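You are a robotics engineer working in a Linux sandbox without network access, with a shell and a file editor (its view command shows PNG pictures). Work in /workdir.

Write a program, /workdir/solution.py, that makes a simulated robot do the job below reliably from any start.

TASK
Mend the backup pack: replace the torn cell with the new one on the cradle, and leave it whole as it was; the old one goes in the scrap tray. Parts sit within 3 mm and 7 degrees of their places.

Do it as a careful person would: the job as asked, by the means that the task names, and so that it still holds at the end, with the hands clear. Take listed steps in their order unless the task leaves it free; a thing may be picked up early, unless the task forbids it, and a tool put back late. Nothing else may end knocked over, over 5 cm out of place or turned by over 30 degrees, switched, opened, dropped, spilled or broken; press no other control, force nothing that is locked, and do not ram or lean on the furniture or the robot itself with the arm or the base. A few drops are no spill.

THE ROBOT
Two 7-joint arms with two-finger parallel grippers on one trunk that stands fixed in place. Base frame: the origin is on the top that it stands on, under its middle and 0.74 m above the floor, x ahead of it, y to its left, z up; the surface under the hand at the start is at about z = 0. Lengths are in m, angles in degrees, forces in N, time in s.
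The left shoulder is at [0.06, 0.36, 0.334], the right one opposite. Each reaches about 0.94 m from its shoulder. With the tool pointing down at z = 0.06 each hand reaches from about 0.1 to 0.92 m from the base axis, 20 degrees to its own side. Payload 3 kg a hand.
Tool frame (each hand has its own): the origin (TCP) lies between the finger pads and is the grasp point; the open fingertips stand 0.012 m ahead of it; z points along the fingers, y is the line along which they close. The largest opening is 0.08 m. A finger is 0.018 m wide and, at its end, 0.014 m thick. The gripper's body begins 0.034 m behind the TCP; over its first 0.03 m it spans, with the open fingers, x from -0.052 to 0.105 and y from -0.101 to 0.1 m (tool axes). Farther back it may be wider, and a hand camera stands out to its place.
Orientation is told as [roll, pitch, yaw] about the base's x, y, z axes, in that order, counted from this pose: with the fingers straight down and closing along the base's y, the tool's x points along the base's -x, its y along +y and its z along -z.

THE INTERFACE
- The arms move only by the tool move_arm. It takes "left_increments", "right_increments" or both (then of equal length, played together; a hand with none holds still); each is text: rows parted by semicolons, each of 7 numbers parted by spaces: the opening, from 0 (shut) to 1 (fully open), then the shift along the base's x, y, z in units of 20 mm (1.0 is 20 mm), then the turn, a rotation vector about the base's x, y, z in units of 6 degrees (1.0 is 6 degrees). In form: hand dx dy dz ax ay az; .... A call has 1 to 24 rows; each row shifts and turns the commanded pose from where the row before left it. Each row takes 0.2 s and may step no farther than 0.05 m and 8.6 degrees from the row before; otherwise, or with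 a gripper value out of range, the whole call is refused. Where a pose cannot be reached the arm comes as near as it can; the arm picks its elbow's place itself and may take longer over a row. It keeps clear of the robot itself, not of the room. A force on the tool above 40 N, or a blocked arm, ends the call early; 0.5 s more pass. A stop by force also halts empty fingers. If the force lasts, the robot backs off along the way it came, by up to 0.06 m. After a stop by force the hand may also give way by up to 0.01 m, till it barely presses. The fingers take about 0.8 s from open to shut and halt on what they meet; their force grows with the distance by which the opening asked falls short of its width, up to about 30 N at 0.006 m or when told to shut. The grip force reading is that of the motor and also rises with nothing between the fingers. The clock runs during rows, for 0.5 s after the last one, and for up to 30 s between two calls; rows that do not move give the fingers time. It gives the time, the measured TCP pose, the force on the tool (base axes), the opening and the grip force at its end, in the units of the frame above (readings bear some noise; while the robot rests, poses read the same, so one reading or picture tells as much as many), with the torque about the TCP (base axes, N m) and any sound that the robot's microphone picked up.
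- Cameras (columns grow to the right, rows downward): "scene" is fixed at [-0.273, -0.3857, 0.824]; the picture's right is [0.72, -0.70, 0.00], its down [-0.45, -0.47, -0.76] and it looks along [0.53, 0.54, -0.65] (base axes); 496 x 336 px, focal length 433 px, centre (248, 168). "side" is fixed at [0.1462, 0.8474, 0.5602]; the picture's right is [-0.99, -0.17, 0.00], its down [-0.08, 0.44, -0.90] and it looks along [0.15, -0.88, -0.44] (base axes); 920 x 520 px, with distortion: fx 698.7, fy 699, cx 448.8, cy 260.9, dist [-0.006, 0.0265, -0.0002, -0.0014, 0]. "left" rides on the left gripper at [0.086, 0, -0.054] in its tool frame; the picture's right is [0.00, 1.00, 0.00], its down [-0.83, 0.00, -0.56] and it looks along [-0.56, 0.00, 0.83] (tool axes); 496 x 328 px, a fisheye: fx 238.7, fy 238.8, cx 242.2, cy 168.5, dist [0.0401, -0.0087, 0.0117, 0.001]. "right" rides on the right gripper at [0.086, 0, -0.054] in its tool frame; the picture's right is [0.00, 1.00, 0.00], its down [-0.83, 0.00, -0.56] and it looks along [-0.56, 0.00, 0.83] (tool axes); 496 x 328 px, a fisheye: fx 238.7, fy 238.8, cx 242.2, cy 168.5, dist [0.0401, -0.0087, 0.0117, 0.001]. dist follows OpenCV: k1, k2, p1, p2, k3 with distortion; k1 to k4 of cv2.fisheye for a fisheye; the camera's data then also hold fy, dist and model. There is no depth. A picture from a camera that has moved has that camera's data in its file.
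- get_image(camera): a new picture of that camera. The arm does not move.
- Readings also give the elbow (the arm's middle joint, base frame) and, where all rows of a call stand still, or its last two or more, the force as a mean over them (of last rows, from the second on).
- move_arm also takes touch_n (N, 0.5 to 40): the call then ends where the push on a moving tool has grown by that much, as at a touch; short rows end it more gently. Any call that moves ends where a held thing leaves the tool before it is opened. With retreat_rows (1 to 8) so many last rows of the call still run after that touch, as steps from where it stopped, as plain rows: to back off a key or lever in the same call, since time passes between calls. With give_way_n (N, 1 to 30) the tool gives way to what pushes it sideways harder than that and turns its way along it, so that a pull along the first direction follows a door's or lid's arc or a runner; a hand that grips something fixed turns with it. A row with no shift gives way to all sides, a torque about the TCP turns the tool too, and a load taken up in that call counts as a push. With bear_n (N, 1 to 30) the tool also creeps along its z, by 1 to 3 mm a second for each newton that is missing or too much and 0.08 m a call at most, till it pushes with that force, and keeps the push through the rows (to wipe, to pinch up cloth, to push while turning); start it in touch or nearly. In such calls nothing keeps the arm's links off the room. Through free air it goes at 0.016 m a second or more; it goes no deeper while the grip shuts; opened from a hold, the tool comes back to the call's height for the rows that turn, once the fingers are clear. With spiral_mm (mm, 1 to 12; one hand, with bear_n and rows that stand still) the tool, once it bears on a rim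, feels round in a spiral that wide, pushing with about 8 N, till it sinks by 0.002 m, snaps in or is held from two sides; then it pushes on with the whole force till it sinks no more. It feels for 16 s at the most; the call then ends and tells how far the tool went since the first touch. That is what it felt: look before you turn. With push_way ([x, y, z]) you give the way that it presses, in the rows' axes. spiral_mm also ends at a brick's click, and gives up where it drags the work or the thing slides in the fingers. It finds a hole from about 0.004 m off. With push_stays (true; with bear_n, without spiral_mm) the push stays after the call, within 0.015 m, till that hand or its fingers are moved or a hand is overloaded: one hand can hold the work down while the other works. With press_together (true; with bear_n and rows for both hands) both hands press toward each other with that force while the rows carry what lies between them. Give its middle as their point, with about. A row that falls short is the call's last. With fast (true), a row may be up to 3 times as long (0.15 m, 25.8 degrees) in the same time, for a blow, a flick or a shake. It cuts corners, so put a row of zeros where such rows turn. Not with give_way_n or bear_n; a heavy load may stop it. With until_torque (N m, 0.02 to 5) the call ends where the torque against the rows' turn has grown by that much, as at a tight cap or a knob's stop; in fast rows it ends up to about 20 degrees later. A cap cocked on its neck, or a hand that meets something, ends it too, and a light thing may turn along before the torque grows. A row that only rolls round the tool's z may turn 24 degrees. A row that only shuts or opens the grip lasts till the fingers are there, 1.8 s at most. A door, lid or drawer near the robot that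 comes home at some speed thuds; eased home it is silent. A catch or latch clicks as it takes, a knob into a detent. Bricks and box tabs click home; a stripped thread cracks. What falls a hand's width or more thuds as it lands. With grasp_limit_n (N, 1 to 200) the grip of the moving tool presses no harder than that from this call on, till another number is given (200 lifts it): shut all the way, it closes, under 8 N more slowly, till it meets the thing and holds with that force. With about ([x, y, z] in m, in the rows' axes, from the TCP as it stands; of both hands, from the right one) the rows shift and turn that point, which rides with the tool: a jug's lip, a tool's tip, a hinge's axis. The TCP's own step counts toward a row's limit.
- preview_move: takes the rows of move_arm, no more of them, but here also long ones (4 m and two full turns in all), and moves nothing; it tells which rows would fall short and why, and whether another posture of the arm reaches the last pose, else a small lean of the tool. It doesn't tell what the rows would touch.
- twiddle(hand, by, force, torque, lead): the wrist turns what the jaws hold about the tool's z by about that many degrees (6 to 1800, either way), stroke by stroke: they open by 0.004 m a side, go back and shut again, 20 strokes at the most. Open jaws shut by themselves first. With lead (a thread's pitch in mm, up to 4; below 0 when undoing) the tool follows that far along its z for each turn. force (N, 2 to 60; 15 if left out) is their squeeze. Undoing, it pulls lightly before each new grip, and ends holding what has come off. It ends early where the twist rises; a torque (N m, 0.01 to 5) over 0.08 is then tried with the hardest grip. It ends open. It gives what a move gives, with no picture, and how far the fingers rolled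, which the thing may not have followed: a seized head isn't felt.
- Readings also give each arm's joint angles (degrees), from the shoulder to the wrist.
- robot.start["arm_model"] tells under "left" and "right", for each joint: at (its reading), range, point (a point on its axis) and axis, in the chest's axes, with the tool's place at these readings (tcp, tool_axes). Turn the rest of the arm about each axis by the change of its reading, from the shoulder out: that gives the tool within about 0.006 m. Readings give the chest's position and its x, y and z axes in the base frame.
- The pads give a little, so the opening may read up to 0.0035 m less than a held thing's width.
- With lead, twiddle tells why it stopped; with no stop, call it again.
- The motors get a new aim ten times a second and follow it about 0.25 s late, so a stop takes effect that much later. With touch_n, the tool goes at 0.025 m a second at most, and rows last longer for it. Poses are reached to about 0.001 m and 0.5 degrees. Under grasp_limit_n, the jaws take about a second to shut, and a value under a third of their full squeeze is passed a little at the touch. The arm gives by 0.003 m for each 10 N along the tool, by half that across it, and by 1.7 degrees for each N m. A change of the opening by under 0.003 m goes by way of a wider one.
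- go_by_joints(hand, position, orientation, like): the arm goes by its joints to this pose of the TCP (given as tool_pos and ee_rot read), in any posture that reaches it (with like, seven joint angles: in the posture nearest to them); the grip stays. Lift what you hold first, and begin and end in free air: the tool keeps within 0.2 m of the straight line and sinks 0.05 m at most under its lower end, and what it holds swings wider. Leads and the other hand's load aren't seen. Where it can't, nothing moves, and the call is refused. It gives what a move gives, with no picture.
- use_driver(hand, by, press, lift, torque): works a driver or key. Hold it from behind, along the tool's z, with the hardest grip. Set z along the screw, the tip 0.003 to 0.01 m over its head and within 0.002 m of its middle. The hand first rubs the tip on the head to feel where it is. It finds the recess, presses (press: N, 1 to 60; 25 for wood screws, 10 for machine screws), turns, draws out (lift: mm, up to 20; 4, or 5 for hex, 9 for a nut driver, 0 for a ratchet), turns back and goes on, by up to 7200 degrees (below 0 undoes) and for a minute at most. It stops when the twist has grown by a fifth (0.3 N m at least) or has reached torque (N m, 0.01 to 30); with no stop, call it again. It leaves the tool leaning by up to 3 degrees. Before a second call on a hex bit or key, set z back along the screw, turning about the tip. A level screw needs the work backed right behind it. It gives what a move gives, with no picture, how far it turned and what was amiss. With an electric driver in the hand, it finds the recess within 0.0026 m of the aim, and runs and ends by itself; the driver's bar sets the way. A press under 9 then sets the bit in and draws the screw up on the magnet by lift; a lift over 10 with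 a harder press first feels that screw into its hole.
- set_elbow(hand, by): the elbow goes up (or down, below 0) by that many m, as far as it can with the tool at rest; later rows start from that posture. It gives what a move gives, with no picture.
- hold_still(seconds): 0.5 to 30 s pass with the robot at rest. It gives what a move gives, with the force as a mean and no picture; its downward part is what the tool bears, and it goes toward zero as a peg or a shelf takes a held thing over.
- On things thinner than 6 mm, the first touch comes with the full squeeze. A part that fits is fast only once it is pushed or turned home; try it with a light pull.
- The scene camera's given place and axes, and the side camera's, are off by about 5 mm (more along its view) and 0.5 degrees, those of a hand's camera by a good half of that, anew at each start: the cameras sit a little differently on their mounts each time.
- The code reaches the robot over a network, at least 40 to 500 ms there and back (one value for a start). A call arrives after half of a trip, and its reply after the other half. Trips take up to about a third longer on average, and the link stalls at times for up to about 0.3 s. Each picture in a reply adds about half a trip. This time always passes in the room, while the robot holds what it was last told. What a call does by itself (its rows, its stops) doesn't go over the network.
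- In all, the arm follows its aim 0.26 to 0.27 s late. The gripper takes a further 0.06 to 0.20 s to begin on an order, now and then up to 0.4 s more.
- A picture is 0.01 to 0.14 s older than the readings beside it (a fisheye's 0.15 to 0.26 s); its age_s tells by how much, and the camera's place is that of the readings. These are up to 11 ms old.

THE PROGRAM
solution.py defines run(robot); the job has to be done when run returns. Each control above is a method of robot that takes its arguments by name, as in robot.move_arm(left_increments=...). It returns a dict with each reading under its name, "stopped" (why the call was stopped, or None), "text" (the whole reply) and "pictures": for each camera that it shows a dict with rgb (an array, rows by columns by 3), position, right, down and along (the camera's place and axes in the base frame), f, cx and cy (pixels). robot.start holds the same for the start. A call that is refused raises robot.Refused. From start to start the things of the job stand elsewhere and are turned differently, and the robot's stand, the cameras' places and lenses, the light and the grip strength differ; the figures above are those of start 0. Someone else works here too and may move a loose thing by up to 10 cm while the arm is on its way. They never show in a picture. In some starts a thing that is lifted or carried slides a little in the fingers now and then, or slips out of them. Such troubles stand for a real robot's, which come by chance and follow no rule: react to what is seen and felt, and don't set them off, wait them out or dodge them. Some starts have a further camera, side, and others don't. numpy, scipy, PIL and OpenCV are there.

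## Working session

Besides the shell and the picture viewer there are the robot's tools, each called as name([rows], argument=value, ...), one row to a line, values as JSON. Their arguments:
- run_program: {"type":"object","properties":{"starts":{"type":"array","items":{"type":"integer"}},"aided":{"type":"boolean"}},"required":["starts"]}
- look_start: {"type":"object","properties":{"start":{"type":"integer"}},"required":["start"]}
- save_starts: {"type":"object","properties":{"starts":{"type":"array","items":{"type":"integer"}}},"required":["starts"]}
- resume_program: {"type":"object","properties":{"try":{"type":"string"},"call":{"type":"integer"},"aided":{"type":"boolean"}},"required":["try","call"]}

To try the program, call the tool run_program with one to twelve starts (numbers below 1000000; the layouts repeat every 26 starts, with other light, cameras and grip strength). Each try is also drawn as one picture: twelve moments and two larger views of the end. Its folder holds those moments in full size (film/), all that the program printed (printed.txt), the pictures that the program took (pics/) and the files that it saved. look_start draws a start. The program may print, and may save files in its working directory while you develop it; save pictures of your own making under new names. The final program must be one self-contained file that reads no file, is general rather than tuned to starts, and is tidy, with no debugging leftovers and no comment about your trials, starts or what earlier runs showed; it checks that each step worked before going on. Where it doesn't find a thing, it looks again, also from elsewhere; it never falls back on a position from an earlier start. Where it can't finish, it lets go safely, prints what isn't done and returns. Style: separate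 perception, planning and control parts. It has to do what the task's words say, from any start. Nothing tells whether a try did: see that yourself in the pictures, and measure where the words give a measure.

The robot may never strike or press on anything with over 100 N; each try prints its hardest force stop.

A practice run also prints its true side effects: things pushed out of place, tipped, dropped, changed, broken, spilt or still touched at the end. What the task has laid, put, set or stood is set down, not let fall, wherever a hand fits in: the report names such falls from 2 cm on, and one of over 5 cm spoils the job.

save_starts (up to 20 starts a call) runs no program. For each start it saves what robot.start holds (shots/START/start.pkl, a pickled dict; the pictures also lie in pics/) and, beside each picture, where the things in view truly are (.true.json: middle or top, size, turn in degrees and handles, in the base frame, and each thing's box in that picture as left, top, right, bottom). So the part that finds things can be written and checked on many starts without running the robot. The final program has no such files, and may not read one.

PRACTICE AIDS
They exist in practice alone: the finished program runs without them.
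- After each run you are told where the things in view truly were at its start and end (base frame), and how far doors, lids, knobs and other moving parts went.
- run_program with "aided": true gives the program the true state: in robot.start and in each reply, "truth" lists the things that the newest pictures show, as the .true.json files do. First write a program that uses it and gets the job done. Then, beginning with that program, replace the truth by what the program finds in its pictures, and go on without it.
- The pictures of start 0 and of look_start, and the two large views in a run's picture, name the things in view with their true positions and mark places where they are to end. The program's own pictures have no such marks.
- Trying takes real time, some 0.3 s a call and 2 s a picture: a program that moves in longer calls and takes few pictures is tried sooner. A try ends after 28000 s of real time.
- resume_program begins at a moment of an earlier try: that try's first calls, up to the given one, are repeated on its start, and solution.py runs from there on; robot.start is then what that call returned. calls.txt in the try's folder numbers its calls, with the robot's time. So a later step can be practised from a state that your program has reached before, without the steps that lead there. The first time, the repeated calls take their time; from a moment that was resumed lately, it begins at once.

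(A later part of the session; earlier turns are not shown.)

View /workdir/v/a.png

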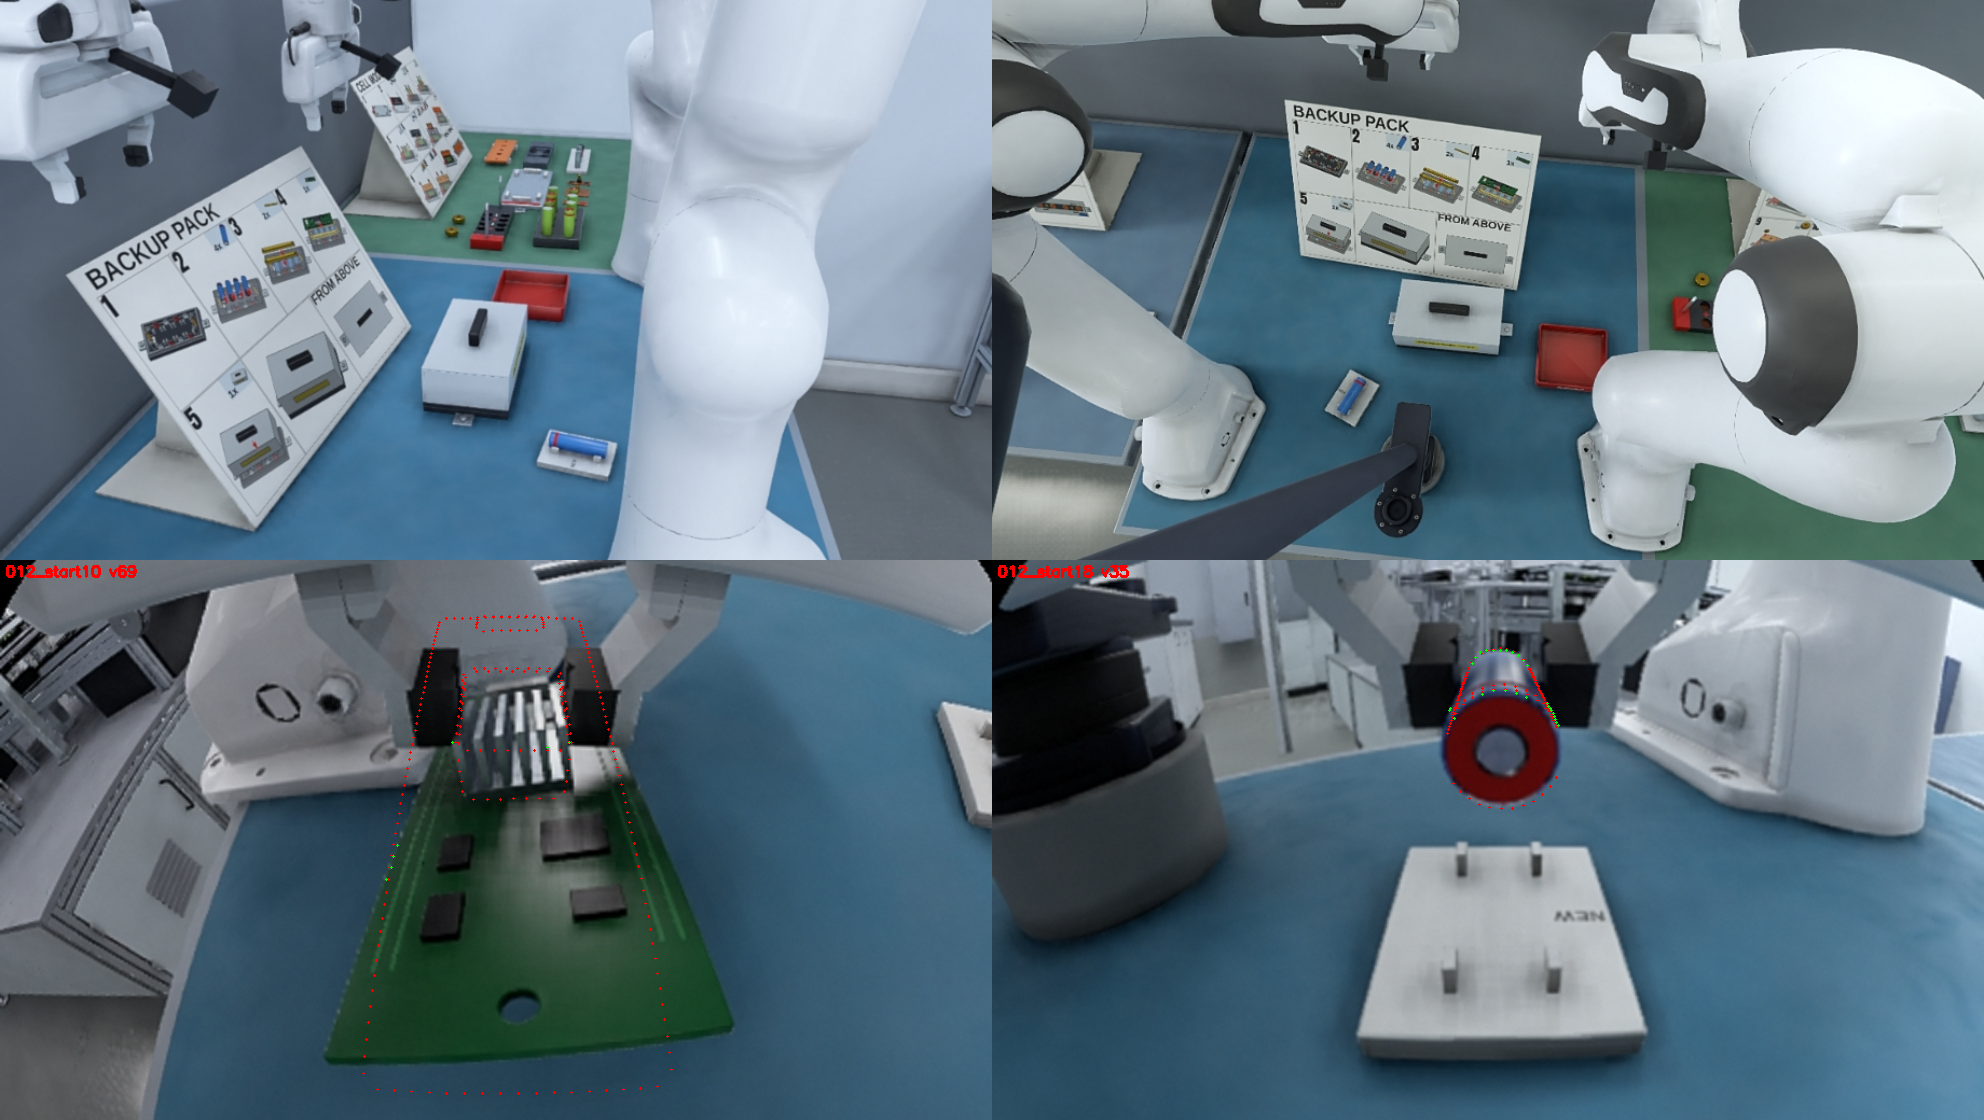

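```bash
cd /workdir && wc -l src/*.py && cat src/a_geometry.py src/b_things.py
```

```text
  223 src/a_geometry.py
  121 src/b_things.py
  209 src/c_vision.py
  175 src/d_search.py
  209 src/e_planning.py
  116 src/f_control.py
  444 src/g_task.py
 1497 total
"""Mends the backup pack: swaps its torn cell for the new one and closes it again.

The file has five parts: geometry, perception, planning, control and the task itself.
Lengths are in m, angles in degrees, forces in N. A pose is a 4 x 4 matrix in the base frame.
A part's frame has x along its length and z up. A hand's frame lies at the TCP and, with the
fingers straight down, has z up, y along the closing line and the camera on its -x side.
"""
import itertools
import re
from contextlib import suppress
from dataclasses import dataclass
from functools import partial

import cv2
import numpy as np
from scipy import ndimage
from scipy.optimize import least_squares
from scipy.spatial.transform import Rotation


# ======================================================================================
# Geometry
# ======================================================================================

def make_pose(position=(0, 0, 0), roll=0.0, pitch=0.0, yaw=0.0):
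    pose = np.eye(4)
    pose[:3, :3] = Rotation.from_euler("xyz", [roll, pitch, yaw], degrees=True).as_matrix()
    pose[:3, 3] = position
    return pose


HALF_TURN = make_pose(yaw=180)


def nudge(step):
    """The pose of a small step: a shift in mm, then a rotation vector in degrees."""
    pose = np.eye(4)
    pose[:3, :3] = cv2.Rodrigues(np.radians(np.asarray(step[3:], float)))[0]
    pose[:3, 3] = np.asarray(step[:3]) / 1000
    return pose


def inverse(pose):
    result = np.eye(4)
    result[:3, :3] = pose[:3, :3].T
    result[:3, 3] = -pose[:3, :3].T @ pose[:3, 3]
    return result


def transform(pose, points):
    return np.asarray(points, float) @ pose[:3, :3].T + pose[:3, 3]


def shifted(pose, shift):
    result = pose.copy()
    result[:3, 3] += shift
    return result


def raised(pose, by):
    return shifted(pose, (0, 0, by))


def at_height(pose, z):
    return raised(pose, z - pose[2, 3])


def unit(vectors):
    return vectors / np.maximum(np.linalg.norm(vectors, axis=-1, keepdims=True), 1e-12)


def wrapped(angle, middle=0.0):
    return (angle - middle + 180) % 360 - 180 + middle


def yaw_of(pose):
    return float(np.degrees(np.arctan2(pose[1, 0], pose[0, 0])))


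def flat(pose, z):
    return make_pose((*pose[:2, 3], z), yaw=yaw_of(pose))


def tilt_of(pose):
    return float(np.degrees(np.arccos(np.clip(pose[2, 2], -1, 1))))


def angles_of(pose):
    return Rotation.from_matrix(pose[:3, :3]).as_euler("xyz", degrees=True)


def distance(a, b):
    return float(np.linalg.norm(a[:3, 3] - b[:3, 3]))


def turn_between(a, b):
    """The rotation vector about the base's axes that takes pose a to pose b."""
    return Rotation.from_matrix(b[:3, :3] @ a[:3, :3].T).as_rotvec(degrees=True)


def angle_between(a, b):
    return float(np.linalg.norm(turn_between(a, b)))


def spaced(start, end, spacing, margin=0.0):
    """Points along a line, leaving out a margin at both of its ends."""
    start, end = np.asarray(start, float), np.asarray(end, float)
    length = np.linalg.norm(end - start)
    if length <= 2 * margin:
        return np.zeros((0, 3))
    shares = np.linspace(margin, length - margin, max(4, int(length / spacing))) / length
    return start + shares[:, None] * (end - start)


class Box:
    def __init__(self, size, centre=(0, 0, 0), colour=None):
        self.half = np.array(size) / 2
        self.centre = np.array(centre, float)
        self.colour = colour

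    def gap(self, points):
        """How far the points lie outside; below 0 inside."""
        beyond = np.abs(points - self.centre) - self.half
        return np.linalg.norm(np.maximum(beyond, 0), axis=-1) + np.minimum(beyond.max(-1), 0)

    def edges(self):
        """Each edge's two ends, and the outward normals of the two faces that meet in it."""
        axes = np.eye(3)
        for k, s, t in itertools.product(range(3), (-1, 1), (-1, 1)):
            first, second = s * axes[(k + 1) % 3], t * axes[(k + 2) % 3]
            middle = self.centre + (first + second) * self.half
            yield middle - axes[k] * self.half, middle + axes[k] * self.half, first, second

    def surface(self, spacing=0.015):
        lines = [np.linspace(-1, 1, 2 + int(2 * half / spacing)) for half in self.half]
        lattice = np.array(list(itertools.product(*lines)))
        return self.centre + lattice[np.abs(lattice).max(1) == 1] * self.half

    def outline(self, eye):
        """Points on the silhouette seen from the eye, the ways along it and the ways inward."""
        points, ways = [np.zeros((0, 3))], [np.zeros((0, 3))]
        for a, b, first, second in self.edges():
            if (first @ (eye - a) > 0) != (second @ (eye - a) > 0):
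                points.append(spaced(a, b, 0.003, margin=0.0025))
                ways.append(np.tile(unit(b - a), (len(points[-1]), 1)))
        return np.vstack(points), np.vstack(ways), unit(self.centre - np.vstack(points))

    def face(self, eye):
        """Points spread over the top, for telling its colour."""
        shares = np.array(list(itertools.product(np.linspace(-0.85, 0.85, 9), np.linspace(-0.6, 0.6, 4), [1])))
        return self.centre + shares * self.half

    def hides(self, eye, points, margin=0.0):
        """Whether the box stands between the eye and each point."""
        rays = points - eye
        rays = np.where(np.abs(rays) < 1e-9, 1e-9, rays)
        low = (self.centre - self.half - margin - eye) / rays
        high = (self.centre + self.half + margin - eye) / rays
        enter, leave = np.minimum(low, high).max(-1), np.maximum(low, high).min(-1)
        return (enter < leave) & (enter < 1) & (leave > 0)


class Rod(Box):
    """A cylinder along x."""

    def __init__(self, length, diameter, centre=(0, 0, 0), colour=None):
        super().__init__((length, diameter, diameter), centre, colour)

    def gap(self, points):
        x, y, z = np.moveaxis(points - self.centre, -1, 0)
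        along, across = np.abs(x) - self.half[0], np.hypot(y, z) - self.half[1]
        return np.hypot(np.maximum(along, 0), np.maximum(across, 0)) + np.minimum(np.maximum(along, across), 0)

    def arc(self, end, middle):
        angles = middle + np.linspace(-1.1, 1.1, 12)
        points = np.c_[np.full(12, end), np.cos(angles), np.sin(angles)] * self.half
        return points + self.centre, np.c_[np.zeros(12), -np.sin(angles), np.cos(angles)]

    def outline(self, eye):
        eye = eye - self.centre
        facing = np.arctan2(eye[2], eye[1])
        spread = np.arccos(min(1.0, self.half[1] / np.hypot(eye[1], eye[2])))
        pieces = []
        for side in (-1, 1):
            tip = np.array([1, np.cos(facing + side * spread), np.sin(facing + side * spread)]) * self.half
            flank = spaced(tip * (-1, 1, 1), tip, 0.002, margin=0.002) + self.centre
            pieces.append((flank, np.tile([1.0, 0, 0], (len(flank), 1))))
            pieces.append(self.arc(side, facing + np.pi * (side * eye[0] > self.half[0])))
        points, ways = map(np.vstack, zip(*pieces))
        return points, ways, unit(self.centre - points)

    def face(self, eye):
        angles = np.arctan2(eye[2], eye[1]) + np.array([-0.6, -0.2, 0.2, 0.6])
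        shares = [(x, np.cos(a), np.sin(a)) for x in np.linspace(-0.9, 0.9, 9) for a in angles]
        return self.centre + np.array(shares) * self.half

    def hides(self, eye, points, margin=0.0):
        return np.zeros(len(points), bool)


class Band(Rod):
    """A ring printed round a rod."""

    def outline(self, eye):
        facing = np.arctan2(eye[2], eye[1])
        points, ways = map(np.vstack, zip(self.arc(-1, facing), self.arc(1, facing)))
        return points, ways, unit((self.centre - points) * (1, 0, 0))


class Patch(Rod):
    """A stretch of a rod that has another colour, but no clear edge."""

    def outline(self, eye):
        return (np.zeros((0, 3)),) * 3


class Capsule:
    def __init__(self, start, end, radius):
        self.start, self.span, self.radius = np.array(start, float), np.subtract(end, start), radius

    def gap(self, points):
        share = np.clip((points - self.start) @ self.span / (self.span @ self.span), 0, 1)
        return np.linalg.norm(points - self.start - share[:, None] * self.span, axis=-1) - self.radius


# ======================================================================================
# The things of the job
# ======================================================================================

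LID_Z, BOARD_Z, CLIP_Z, CELL_Z = 0.079, 0.056, 0.040, 0.017  # their origins' heights in the pack
CLIP_OFFSETS = (0.022, -0.022)                               # across the pack, from its middle
CELL_OFFSETS = (-0.048, -0.016, 0.016, 0.048)                # along it
CONTACT_X = 0.036                                            # from a cell's middle to its contacts
TRAY_FLOOR_Z = 0.004


@dataclass(eq=False)
class Thing:
    """A thing's shape and what is known of its place."""
    name: str
    solids: list                # as it shows in pictures; the first is its body
    hull: list = None           # as it stands in the way, where that differs
    rest_z: float = 0.0         # height of its origin where it lies on the bench
    rest_pitch: float = 0.0
    width: float = 0.0          # between the fingers
    grip_z: float = 0.0         # height of the TCP over its origin
    pose: np.ndarray = None
    seat: np.ndarray = None     # where it belongs in the pack

    def __post_init__(self):
        self.hull = self.hull or self.solids
        self.body = self.solids[0]
        self.round = isinstance(self.body, Rod)
        self.two_ended = any(abs(solid.centre[0]) > 0.01 for solid in self.solids[1:])
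        self.surface = np.vstack([solid.surface() for solid in self.hull])
        low, high = self.surface.min(0), self.surface.max(0)
        self.bounds = Box(high - low, (low + high) / 2)

    def is_in_seat(self, pose):
        return self.seat is not None and distance(pose, self.seat) < 0.008 and abs(pose[:3, 0] @ self.seat[:3, 0]) > 0.97

    def gap(self, points):
        local = transform(inverse(self.pose), points)
        gaps = self.bounds.gap(local)
        near = gaps < 0.036
        if near.any():
            gaps[near] = np.min([solid.gap(local[near]) for solid in self.hull], 0)
        return gaps


def open_box(length, width, height, wall, floor):
    return [Box((length, width, floor), (0, 0, floor / 2)),
            *[Box((length, wall, height), (0, side * (width - wall) / 2, height / 2)) for side in (-1, 1)],
            *[Box((wall, width, height), (side * (length - wall) / 2, 0, height / 2)) for side in (-1, 1)]]


def new_lid():
    shell = Box((0.1814, 0.1054, 0.0498), (0, 0, -0.0401), "white")
    handle = Box((0.0687, 0.0132, 0.0165), (0, 0, -0.005), "black")
    return Thing("lid", [shell, handle], rest_z=0.065, width=0.014)


def new_board():
    plate = Box((0.1574, 0.0515, 0.001), (0, 0, -0.0135), "green")
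    heat_sink = Box((0.031, 0.023, 0.0145), (0, 0, -0.00575))
    fin_tops = Box((0.032, 0.024, 0.0001), (0, 0, 0.002), "white")
    socket_top = Box((0.0113, 0.022, 0.0001), (0.0604, 0, -0.0066), "white")
    return Thing("board", [plate, heat_sink, fin_tops, socket_top], rest_z=0.015, width=0.024, grip_z=0.002)


def new_clip(name):
    return Thing(name, [Box((0.1507, 0.0113, 0.0112), (0, 0, -0.0077), "yellow")], rest_z=0.0133, width=0.012)


def new_cell(name, torn=False):
    """A cell's x points to its plus end, which has the red ring."""
    sleeve = Rod(0.0649, 0.0183, (-0.0004, 0, 0), "blue")
    marks = [Band(0.0036, 0.0183, (0.0245, 0, 0), "red")] + [Patch(0.02, 0.0183, colour="grey")] * torn
    return Thing(name, [sleeve, *marks], [sleeve], rest_z=0.0091, width=0.018, grip_z=0.008)


def new_pack():
    """The pack's lower half, with its two rows of posts, its contacts and the strap that it is bolted by."""
    posts = [Box((0.01, 0.054, 0.046), (x, 0, 0.023)) for x in (-0.071, 0.071)]
    contacts = [Box((0.012, 0.004, 0.024), (x, y, 0.012)) for x in CELL_OFFSETS for y in (-CONTACT_X, CONTACT_X)]
    strap = Box((0.23, 0.026, 0.006), (0, 0, 0.003))
    return Thing("pack", [*open_box(0.182, 0.106, 0.019, 0.007, 0.008), *posts, *contacts, strap])


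def new_tray():
    outside = Box((0.118, 0.108, 0.025), (0, 0, 0.0125), "red")
    return Thing("scrap tray", [outside], open_box(0.12, 0.11, 0.025, 0.005, TRAY_FLOOR_Z))


def new_cradle():
    """The cradle is known by its plate with the cell that lies on it."""
    plate = Box((0.08, 0.06, 0.008), (0, 0, 0.004), "white")
    pegs = [Box((0.007, 0.003, 0.015), (x, y, 0.0075)) for x in (-0.023, 0.023) for y in (-0.0115, 0.0115)]
    return Thing("cradle", [plate, Rod(0.0649, 0.0183, (0, 0, CELL_Z), "blue")], [plate, *pegs])


def new_leaflet():
    """The leaflet's origin is the middle of its foot, and its x runs up the leaning sheet."""
    sheet = Box((0.3, 0.42, 0.003), (0.15, 0, 0), "white")
    return Thing("leaflet", [sheet], rest_z=0.0045, rest_pitch=-60.0)


def finger_boxes(opening):
    """Both fingers in the hand's frame: the pad, and the shank that slants out to the body."""
    steps = (((0.018, 0.014, 0.022), 0.007, -0.001), ((0.019, 0.019, 0.012), 0.0125, 0.014),
             ((0.021, 0.019, 0.014), 0.0185, 0.027))
    return [Box(size, (0, side * (opening / 2 + y), z)) for side in (-1, 1) for size, y, z in steps]


def lies_in(thing, pose, other):
    """Whether the middle of the thing's body, at that pose, is inside the other's."""
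    return other.body.gap(transform(inverse(other.pose) @ pose, thing.body.centre)) < 0


def levelled(thing, pose):
    """A round thing's pose, rolled about its length till z is as upright as can be."""
    if not thing.round:
        return pose
    return make_pose(pose[:3, 3], 0, -np.degrees(np.arcsin(np.clip(pose[2, 0], -1, 1))), yaw_of(pose))
```

```bash
cd /workdir && cat src/e_planning.py src/f_control.py
```

```text
# ======================================================================================
# Planning
# ======================================================================================

WORK_BEARING, REST_BEARING = 40, -125   # an arm's turn about its base, toward the middle
NEAREST, FARTHEST = 0.33, 0.78          # from its shoulder, a hand works with the elbow up
FULL_OPENING = 0.08
MARGIN = 0.004                          # the least gap that is planned for

HAND_POINTS = np.vstack([box.surface() for box in (
    Box((0.04, 0.196, 0.01), (0, 0, 0.039)), Box((0.06, 0.204, 0.065), (0, 0, 0.074)),   # body
    Box((0.03, 0.04, 0.045), (0.037, 0, 0.0565)),                                        # box on its back
    Box((0.03, 0.04, 0.02), (-0.09, 0, 0.054)), Box((0.09, 0.04, 0.035), (-0.075, 0, 0.08)))])  # camera
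FINGER_POINTS = np.vstack([box.surface(0.007) for box in finger_boxes(0)[3:]])
MAST = [Capsule((0, 0, 0), (0, 0, 0.05), 0.062), Capsule((-0.04, 0, 0.08), (-0.08, 0, 0.6), 0.02)]


class ArmShape:
    """Where an arm's links are for a pose of its hand, with the elbow up."""

    def __init__(self, shoulder):
        self.shoulder = np.asarray(shoulder, float)
        self.sign = -np.sign(self.shoulder[1])

    def middle_yaw(self, position):
        """The hand's yaw at which the last joint is in the middle of its range."""
        x, y = position[:2] - self.shoulder[:2]
        return np.degrees(np.arctan2(y, x)) + 45 * self.sign

    def reaches(self, hand):
        tips, wrist = np.linalg.norm((transform(hand, [(0, 0, 0), (0, 0, 0.2)]) - self.shoulder)[:, :2], axis=1)
        return (NEAREST <= min(tips + 0.03, wrist) and wrist <= FARTHEST and tilt_of(hand) < 50
                and abs(wrapped(yaw_of(hand) - self.middle_yaw(hand[:3, 3]))) < 148)

    def spheres(self, hand):
        """Centres and radii of spheres round the wrist and the forearm."""
        up = hand[:3, 2]
        top = hand[:3, 3] + 0.207 * up
        back = (self.shoulder - top) * (1, 1, 0)
        back = unit(back - (back @ up) * up)
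        wrist, bulge = top + 0.088 * back, self.sign * 0.075 * np.cross(back, up)
        span = np.linalg.norm(self.shoulder - wrist)
        line = (self.shoulder - wrist) / span
        along = np.clip((span ** 2 + 0.393 ** 2 - 0.327 ** 2) / (2 * span * 0.393), -1, 1)
        forearm = along * line + np.sqrt(1 - along ** 2) * unit((0, 0, 1) - line[2] * line)
        centres = [transform(hand, (0.045, -0.045 * self.sign, 0.135))]
        centres += [top - down * up for down in (0.08, 0.04, -0.01)] + [(top + wrist) / 2]
        centres += [wrist + way * forearm for way in (0, 0.06, 0.12, 0.18, 0.24)]
        centres += [wrist + bulge + way * forearm for way in (0, 0.06, 0.12)]
        return np.array(centres), np.array([0.03] + [0.048] * 4 + [0.055] * 8)

    def between(self, start, end, step=0.02, turn=8.0):
        """Poses on the way, turning the way round that the last joint allows."""
        ends = []
        for pose in (start, end):
            roll, pitch, yaw = angles_of(pose)
            ends.append(np.array([*pose[:3, 3], roll, pitch, wrapped(yaw, self.middle_yaw(pose[:3, 3]))]))
        change = ends[1] - ends[0]
        count = max(1, int(np.ceil(max(np.linalg.norm(change[:3]) / step, np.abs(change[3:]).sum() / turn))))
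        return [make_pose(state[:3], *state[3:]) for state in np.linspace(*ends, count + 1)[1:]]

    def resting_links(self):
        """The arm's foot, column and shoulder while it is turned away."""
        foot, neck = self.shoulder * (1, 1, 0), self.shoulder * (1, 1, 0.6)
        across = transform(make_pose(yaw=self.sign * REST_BEARING), (0, 0.072, 0))
        return [Capsule(foot + (0, 0, 0.06), foot + (-0.1, 0, 0.06), 0.096), Capsule(foot, neck, 0.074),
                Capsule(neck, self.shoulder + across, 0.074), Capsule(neck, self.shoulder - across, 0.074)]


@dataclass
class Load:
    thing: Thing
    hold: np.ndarray    # its pose in the hand's frame

    def width(self):
        by_the_ends = abs(self.hold[1, 0]) > 0.7
        return 2 * self.thing.body.half[0] if by_the_ends else self.thing.width

    def opening_at(self, pose, extra=0.014):
        """How wide the fingers open round the thing there; between the pack's cells there is no room."""
        cramped = self.thing.round and self.thing.is_in_seat(pose)
        return min(FULL_OPENING, self.width() + (0.0008 if cramped else extra))


class Scene:
    """All that a hand has to keep clear of."""

    def __init__(self, things, arm_shapes):
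        self.things = things
        self.fixed = [link for shape in arm_shapes for link in shape.resting_links()] + MAST

    def others(self, thing):
        return [other for other in self.things if other is not thing and other.pose is not None]

    def clear(self, shape, hand, opening, load=None, margin=MARGIN, finger_margin=MARGIN, hosts=()):
        """Whether the arm fits there. The load may touch the hosts."""
        centres, radii = shape.spheres(hand)
        finger = FINGER_POINTS + (0, opening / 2, 0)
        groups = [centres, transform(hand, HAND_POINTS), transform(hand, np.vstack([finger, finger * (1, -1, 1)])),
                  transform(hand @ load.hold, load.thing.surface) if load else np.zeros((0, 3))]
        if min((centres[:, 2] - radii).min(), groups[1][:, 2].min()) < margin or groups[2][:, 2].min() < -0.001:
            return False
        points, own = np.vstack(groups), sum(map(len, groups[:3]))
        needs = np.repeat([margin, margin, finger_margin, margin], [len(group) for group in groups])
        needs[:len(radii)] += radii
        for obstacle in self.others(load and load.thing) + self.fixed:
            count = own if obstacle in hosts else len(points)
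            if np.any(obstacle.gap(points[:count]) < needs[:count]):
                return False
        return True

    def hosts(self, thing, pose):
        """The things that the thing lies in, on, against or round at that pose."""
        points, back = transform(pose, thing.surface), inverse(pose)
        touched = [other for other in self.others(thing) + self.fixed if other.gap(points).min() < 0.012]
        return touched + [other for other in self.others(thing)
                          if thing.bounds.gap(transform(back @ other.pose, other.surface)).min() < 0]

    def workable(self, shape, load, pose, opening, margin=MARGIN, finger_margin=MARGIN):
        """Whether the arm can hold the load like that at the pose, and come straight up from there."""
        hand = pose @ inverse(load.hold)
        if not shape.reaches(hand):
            return False
        if load.thing.is_in_seat(pose):
            if not suits_seat(load):
                return False
            finger_margin = -np.inf
        hosts = self.hosts(load.thing, pose)
        return all(self.clear(shape, raised(hand, up), opening, load, margin, finger_margin, hosts) for up in (0, 0.03, 0.06))

    def routes(self, shape, start, end, opening, load=None):
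        """Ways that go up, across and down in the clear, the lowest first. A detour turns the hand in the open."""
        detours = [[]] + [[shifted(pose, (x, y, 0) - pose[:3, 3]) for pose in (start, end)]
                          for x, y in ((0.25, 0.08 * shape.sign), (0.36, 0))]
        lowest = max(start[2, 3], end[2, 3])
        for z, detour in itertools.product(lowest + np.array([0, 0.02, 0.04, 0.06, 0.09, 0.13, 0.2, 0.3]), detours):
            stops = [at_height(pose, z) for pose in (start, *detour, end)]
            poses = [pose for a, b in zip(stops, stops[1:]) for pose in shape.between(a, b)]
            if all(self.clear(shape, raised(pose, -0.012), opening, load, 0.75 * MARGIN) for pose in poses):
                yield stops + [end]


def holds_for(thing):
    """Ways to grip the thing, the plainest first, each as its pose in the hand."""
    if thing.round:
        across, by_the_ends = (0, 180), (90, -90)
        families = [([0], [0], (0, 10, -10), across), ([0], (8, -8), (0, 10, -10), across),
                    ([0], [0], (22, -22, 35, -35), across), ([0], [0], (0, 12, -12, 24, -24), by_the_ends),
                    ([0], (12, -12, 24, -24), (0, 12, -12), by_the_ends), ((11, -11, 22, -22), [0], [0], across)]
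    else:
        families = [([0], (0, 3, -3, 6, -6), [0], (0, 180)), ([0], (0, 6, -6, 15, -15), (0, 20, -20), (0, 180))]
        if thing.width > 2 * thing.body.half[1]:
            families.append(((15, -15, 30, -30, 50, -50), (0, 15, -15), [0], (0, 180)))
    for along, roll, pitch, yaw in itertools.chain(*(itertools.product(*family) for family in families)):
        dip = np.radians(0.006 * abs(pitch) + (0 if thing.round else 0.02 * abs(roll)))  # of the fingers' corners
        yield inverse(make_pose((along / 1000, 0, 0), roll=roll) @ make_pose(pitch=pitch, yaw=yaw)
                      @ make_pose((0, 0, thing.grip_z + dip)))


def squared(thing, hold):
    """The hold once the pads have turned the thing square to them and into their middle."""
    axes = np.hstack([hold[:3, :3], -hold[:3, :3]]).T
    result = hold.copy()
    result[:3, :3] = Rotation.align_vectors([(0, 1, 0)], [axes[axes[:, 1].argmax()]])[0].as_matrix() @ hold[:3, :3]
    result[1, 3] = 0
    return levelled(thing, result)


def suits_seat(load):
    """Whether fingers that hold the thing like that have room beside it in the pack."""
    hand = inverse(levelled(load.thing, load.hold))
    return abs(hand[1, 1]) > 0.98 and tilt_of(hand) < 14 and abs(hand[0, 3]) < (0.009 if load.thing.round else 0.025)


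def seat_goals(thing):
    """The seat, then the seat rolled a little, for a hand that has to lean away from something."""
    pivot = make_pose(thing.body.centre)
    rolls = (0,) if thing.round else (0, 2, -2, 4, -4, 6, -6)
    return [thing.seat @ pivot @ make_pose(roll=roll) @ inverse(pivot) for roll in rolls]


def tray_goals(cell, tray):
    offsets = sorted(itertools.product((0, 0.014, -0.014), repeat=2), key=np.linalg.norm)
    return [make_pose(transform(tray.pose, (x, y, TRAY_FLOOR_Z + cell.rest_z)), yaw=yaw)
            for x, y in offsets for yaw in sorted(range(-165, 181, 15), key=abs)]


def parking_goals(thing, scene, mat, shape, near, reserved):
    """Poses on the bare mat outside the reserved circles, the handiest for that arm first."""
    places = np.array(list(itertools.product(np.arange(0.1, 0.66, 0.015), np.arange(-0.4, 0.5, 0.02), [thing.rest_z])))
    underside = thing.surface[thing.surface[:, 2] < thing.surface[:, 2].min() + 1e-4] + (0, 0, 0.004)
    spots = []
    for turn in range(-150, 181, 30):
        turned = make_pose(yaw=yaw_of(near) + turn)
        feet = places[:, None] + transform(turned, underside)
        room = mat.margin(feet).min(1) + 0.005
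        middles, feet, room = places[room > 0.012], feet[room > 0.012], room[room > 0.012]
        for other in scene.others(thing):
            room = np.minimum(room, other.gap(feet).min(1))
        for place, radius in reserved:
            room = np.minimum(room, np.linalg.norm(feet[..., :2] - place[:2, 3], axis=-1).min(1) - radius)
        radii = np.linalg.norm((middles - shape.shoulder)[:, :2], axis=1)
        costs = (np.linalg.norm(middles[:, :2] - near[:2, 3], axis=1) + abs(turn) / 900 - 5 * np.minimum(room, 0.035)
                 - 2 * np.minimum(np.min([link.gap(middles) for link in scene.fixed], 0), 0.14)
                 + 0.5 * ((radii < NEAREST + 0.02) | (radii > FARTHEST - 0.02)))
        spots += [(cost, shifted(turned, middle)) for cost, middle, gap in zip(costs, middles, room) if gap > 0.012]
    return [pose for _, pose in sorted(spots, key=lambda spot: spot[0])]


# ======================================================================================
# Control
# ======================================================================================

SWING_Z = 0.42


class Mishap(Exception):
    """A step went wrong in a way that another attempt may put right."""


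class Arm:
    def __init__(self, robot, name):
        self.robot, self.name = robot, name
        self.shape = ArmShape(np.add(robot.start["chest position"], robot.start["arm_model"][name]["point"][0]))
        self.camera = Camera()
        self.load = None
        self.sounds = []
        self.read(robot.start)
        self.aim, self.opening = self.pose, min(self.width, FULL_OPENING)

    def read(self, reply):
        self.pose = make_pose(reply[f"{self.name}_tool_pos"], *reply[f"{self.name}_ee_rot"])
        self.force = np.array(reply[f"{self.name}_wrist_force"])
        self.width = reply[f"{self.name}_gripper_width"]
        self.sounds += re.findall(r"snap|pop|thud", " ".join(re.findall(r"heard:(.*)", reply.get("text", ""))))
        if self.load:
            self.load.thing.pose = self.pose @ self.load.hold

    def rows(self, poses):
        rows = [(self.opening / FULL_OPENING, *(b[:3, 3] - a[:3, 3]) / 0.02, *turn_between(a, b) / 6)
                for a, b in zip([self.aim] + poses, poses)]
        return {f"{self.name}_increments": "; ".join(" ".join(f"{value:.5f}" for value in row) for row in rows)}

    def play(self, poses, **options):
        """Goes through the poses, a row each; tells whether it got to the last."""
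        for first in range(0, len(poses), 24):
            batch = poses[first:first + 24]
            reply = self.robot.move_arm(**self.rows(batch), **options)
            self.read(reply)
            if not reply["stopped"]:
                self.aim = batch[-1]
            elif "on the row's line" in reply["text"]:
                way = [pose for a, b in zip([self.aim] + batch, batch) for pose in self.shape.between(a, b, 0.0002)]
                self.aim = min(way, key=lambda pose: distance(pose, self.pose))
            else:
                self.aim = self.pose
            if self.load and self.width < 0.5 * self.load.thing.width:
                thing, self.load = self.load.thing, None
                thing.pose = flat(thing.pose, thing.rest_z)
                raise Mishap(f"the {thing.name} slipped out of the fingers")
            if reply["stopped"]:
                return False
        return True

    def follow(self, stops, step=0.035, **options):
        poses = [pose for a, b in zip([self.aim] + stops, stops) if distance(a, b) + angle_between(a, b) > 1e-5
                 for pose in self.shape.between(a, b, step)]
        return self.play(poses + [stops[-1]], **options)

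    def can_follow(self, stops):
        poses = [pose for a, b in zip([self.aim] + stops, stops) for pose in self.shape.between(a, b, 0.5, 90)]
        return "fall short" not in self.robot.preview_move(**self.rows(poses[:24]))["text"]

    def aim_for(self, target, gain=1.0):
        """The aim that moves the hand by what it still lacks of the target."""
        aim = shifted(self.aim, gain * (target[:3, 3] - self.pose[:3, 3]))
        aim[:3, :3] = nudge((0, 0, 0, *gain * turn_between(self.pose, target)))[:3, :3] @ aim[:3, :3]
        return aim

    def settle(self, target, tolerance=0.0004):
        """Corrects the aim till the hand is over the target."""
        for _ in range(6):
            miss = np.abs(target[:3, 3] - self.pose[:3, 3]) * (1, 1, 0.3)
            if miss.max() < tolerance and angle_between(self.pose, target) < 1000 * tolerance:
                return
            self.play([self.aim_for(target, 0.7)])

    def lower(self, by, touch):
        """Goes straight down till it meets something with that force; tells whether it did."""
        return not self.follow([raised(self.aim, -by)], step=0.004 if by > 0.015 else 0.002, touch_n=touch)

    def lower_to(self, z, touch, within=0.001):
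        """Goes straight down to that height, trying anew after a touch; tells how far it stayed above it."""
        for _ in range(3):
            if self.pose[2, 3] - z > within:
                self.lower(self.pose[2, 3] - z, touch)
        return self.pose[2, 3] - z

    def rise(self, by, step=0.02):
        self.follow([raised(self.aim, by)], step)

    def set_fingers(self, opening):
        self.opening = min(opening, FULL_OPENING)
        self.play([self.aim] * 3)

    def release(self, opening):
        self.load = None
        self.set_fingers(opening)

    def look(self):
        return View(self.robot.get_image(camera=self.name)["pictures"][self.name], self.camera, self.pose, self.width)

    def swing_to(self, bearing):
        """Turns the raised arm about its base, in the posture with the elbow up."""
        self.follow([at_height(self.aim, max(SWING_Z, self.aim[2, 3]))])
        sign, shoulder = self.shape.sign, self.shape.shoulder
        start = sign * self.shape.middle_yaw(self.pose[:3, 3]) - 45
        for turn in np.linspace(start, bearing, 1 + max(1, int(np.ceil(abs(bearing - start) / 56))))[1:]:
            position = transform(make_pose(shoulder * (1, 1, 0), yaw=sign * turn), (0.5, 0, SWING_Z))
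            self.read(self.robot.go_by_joints(hand=self.name, position=position.tolist(),
                                              orientation=[0, 0, float(sign * turn)],
                                              like=[float(turn), -10, 0, 117, 0, 73, 0]))
            self.aim = self.pose
```

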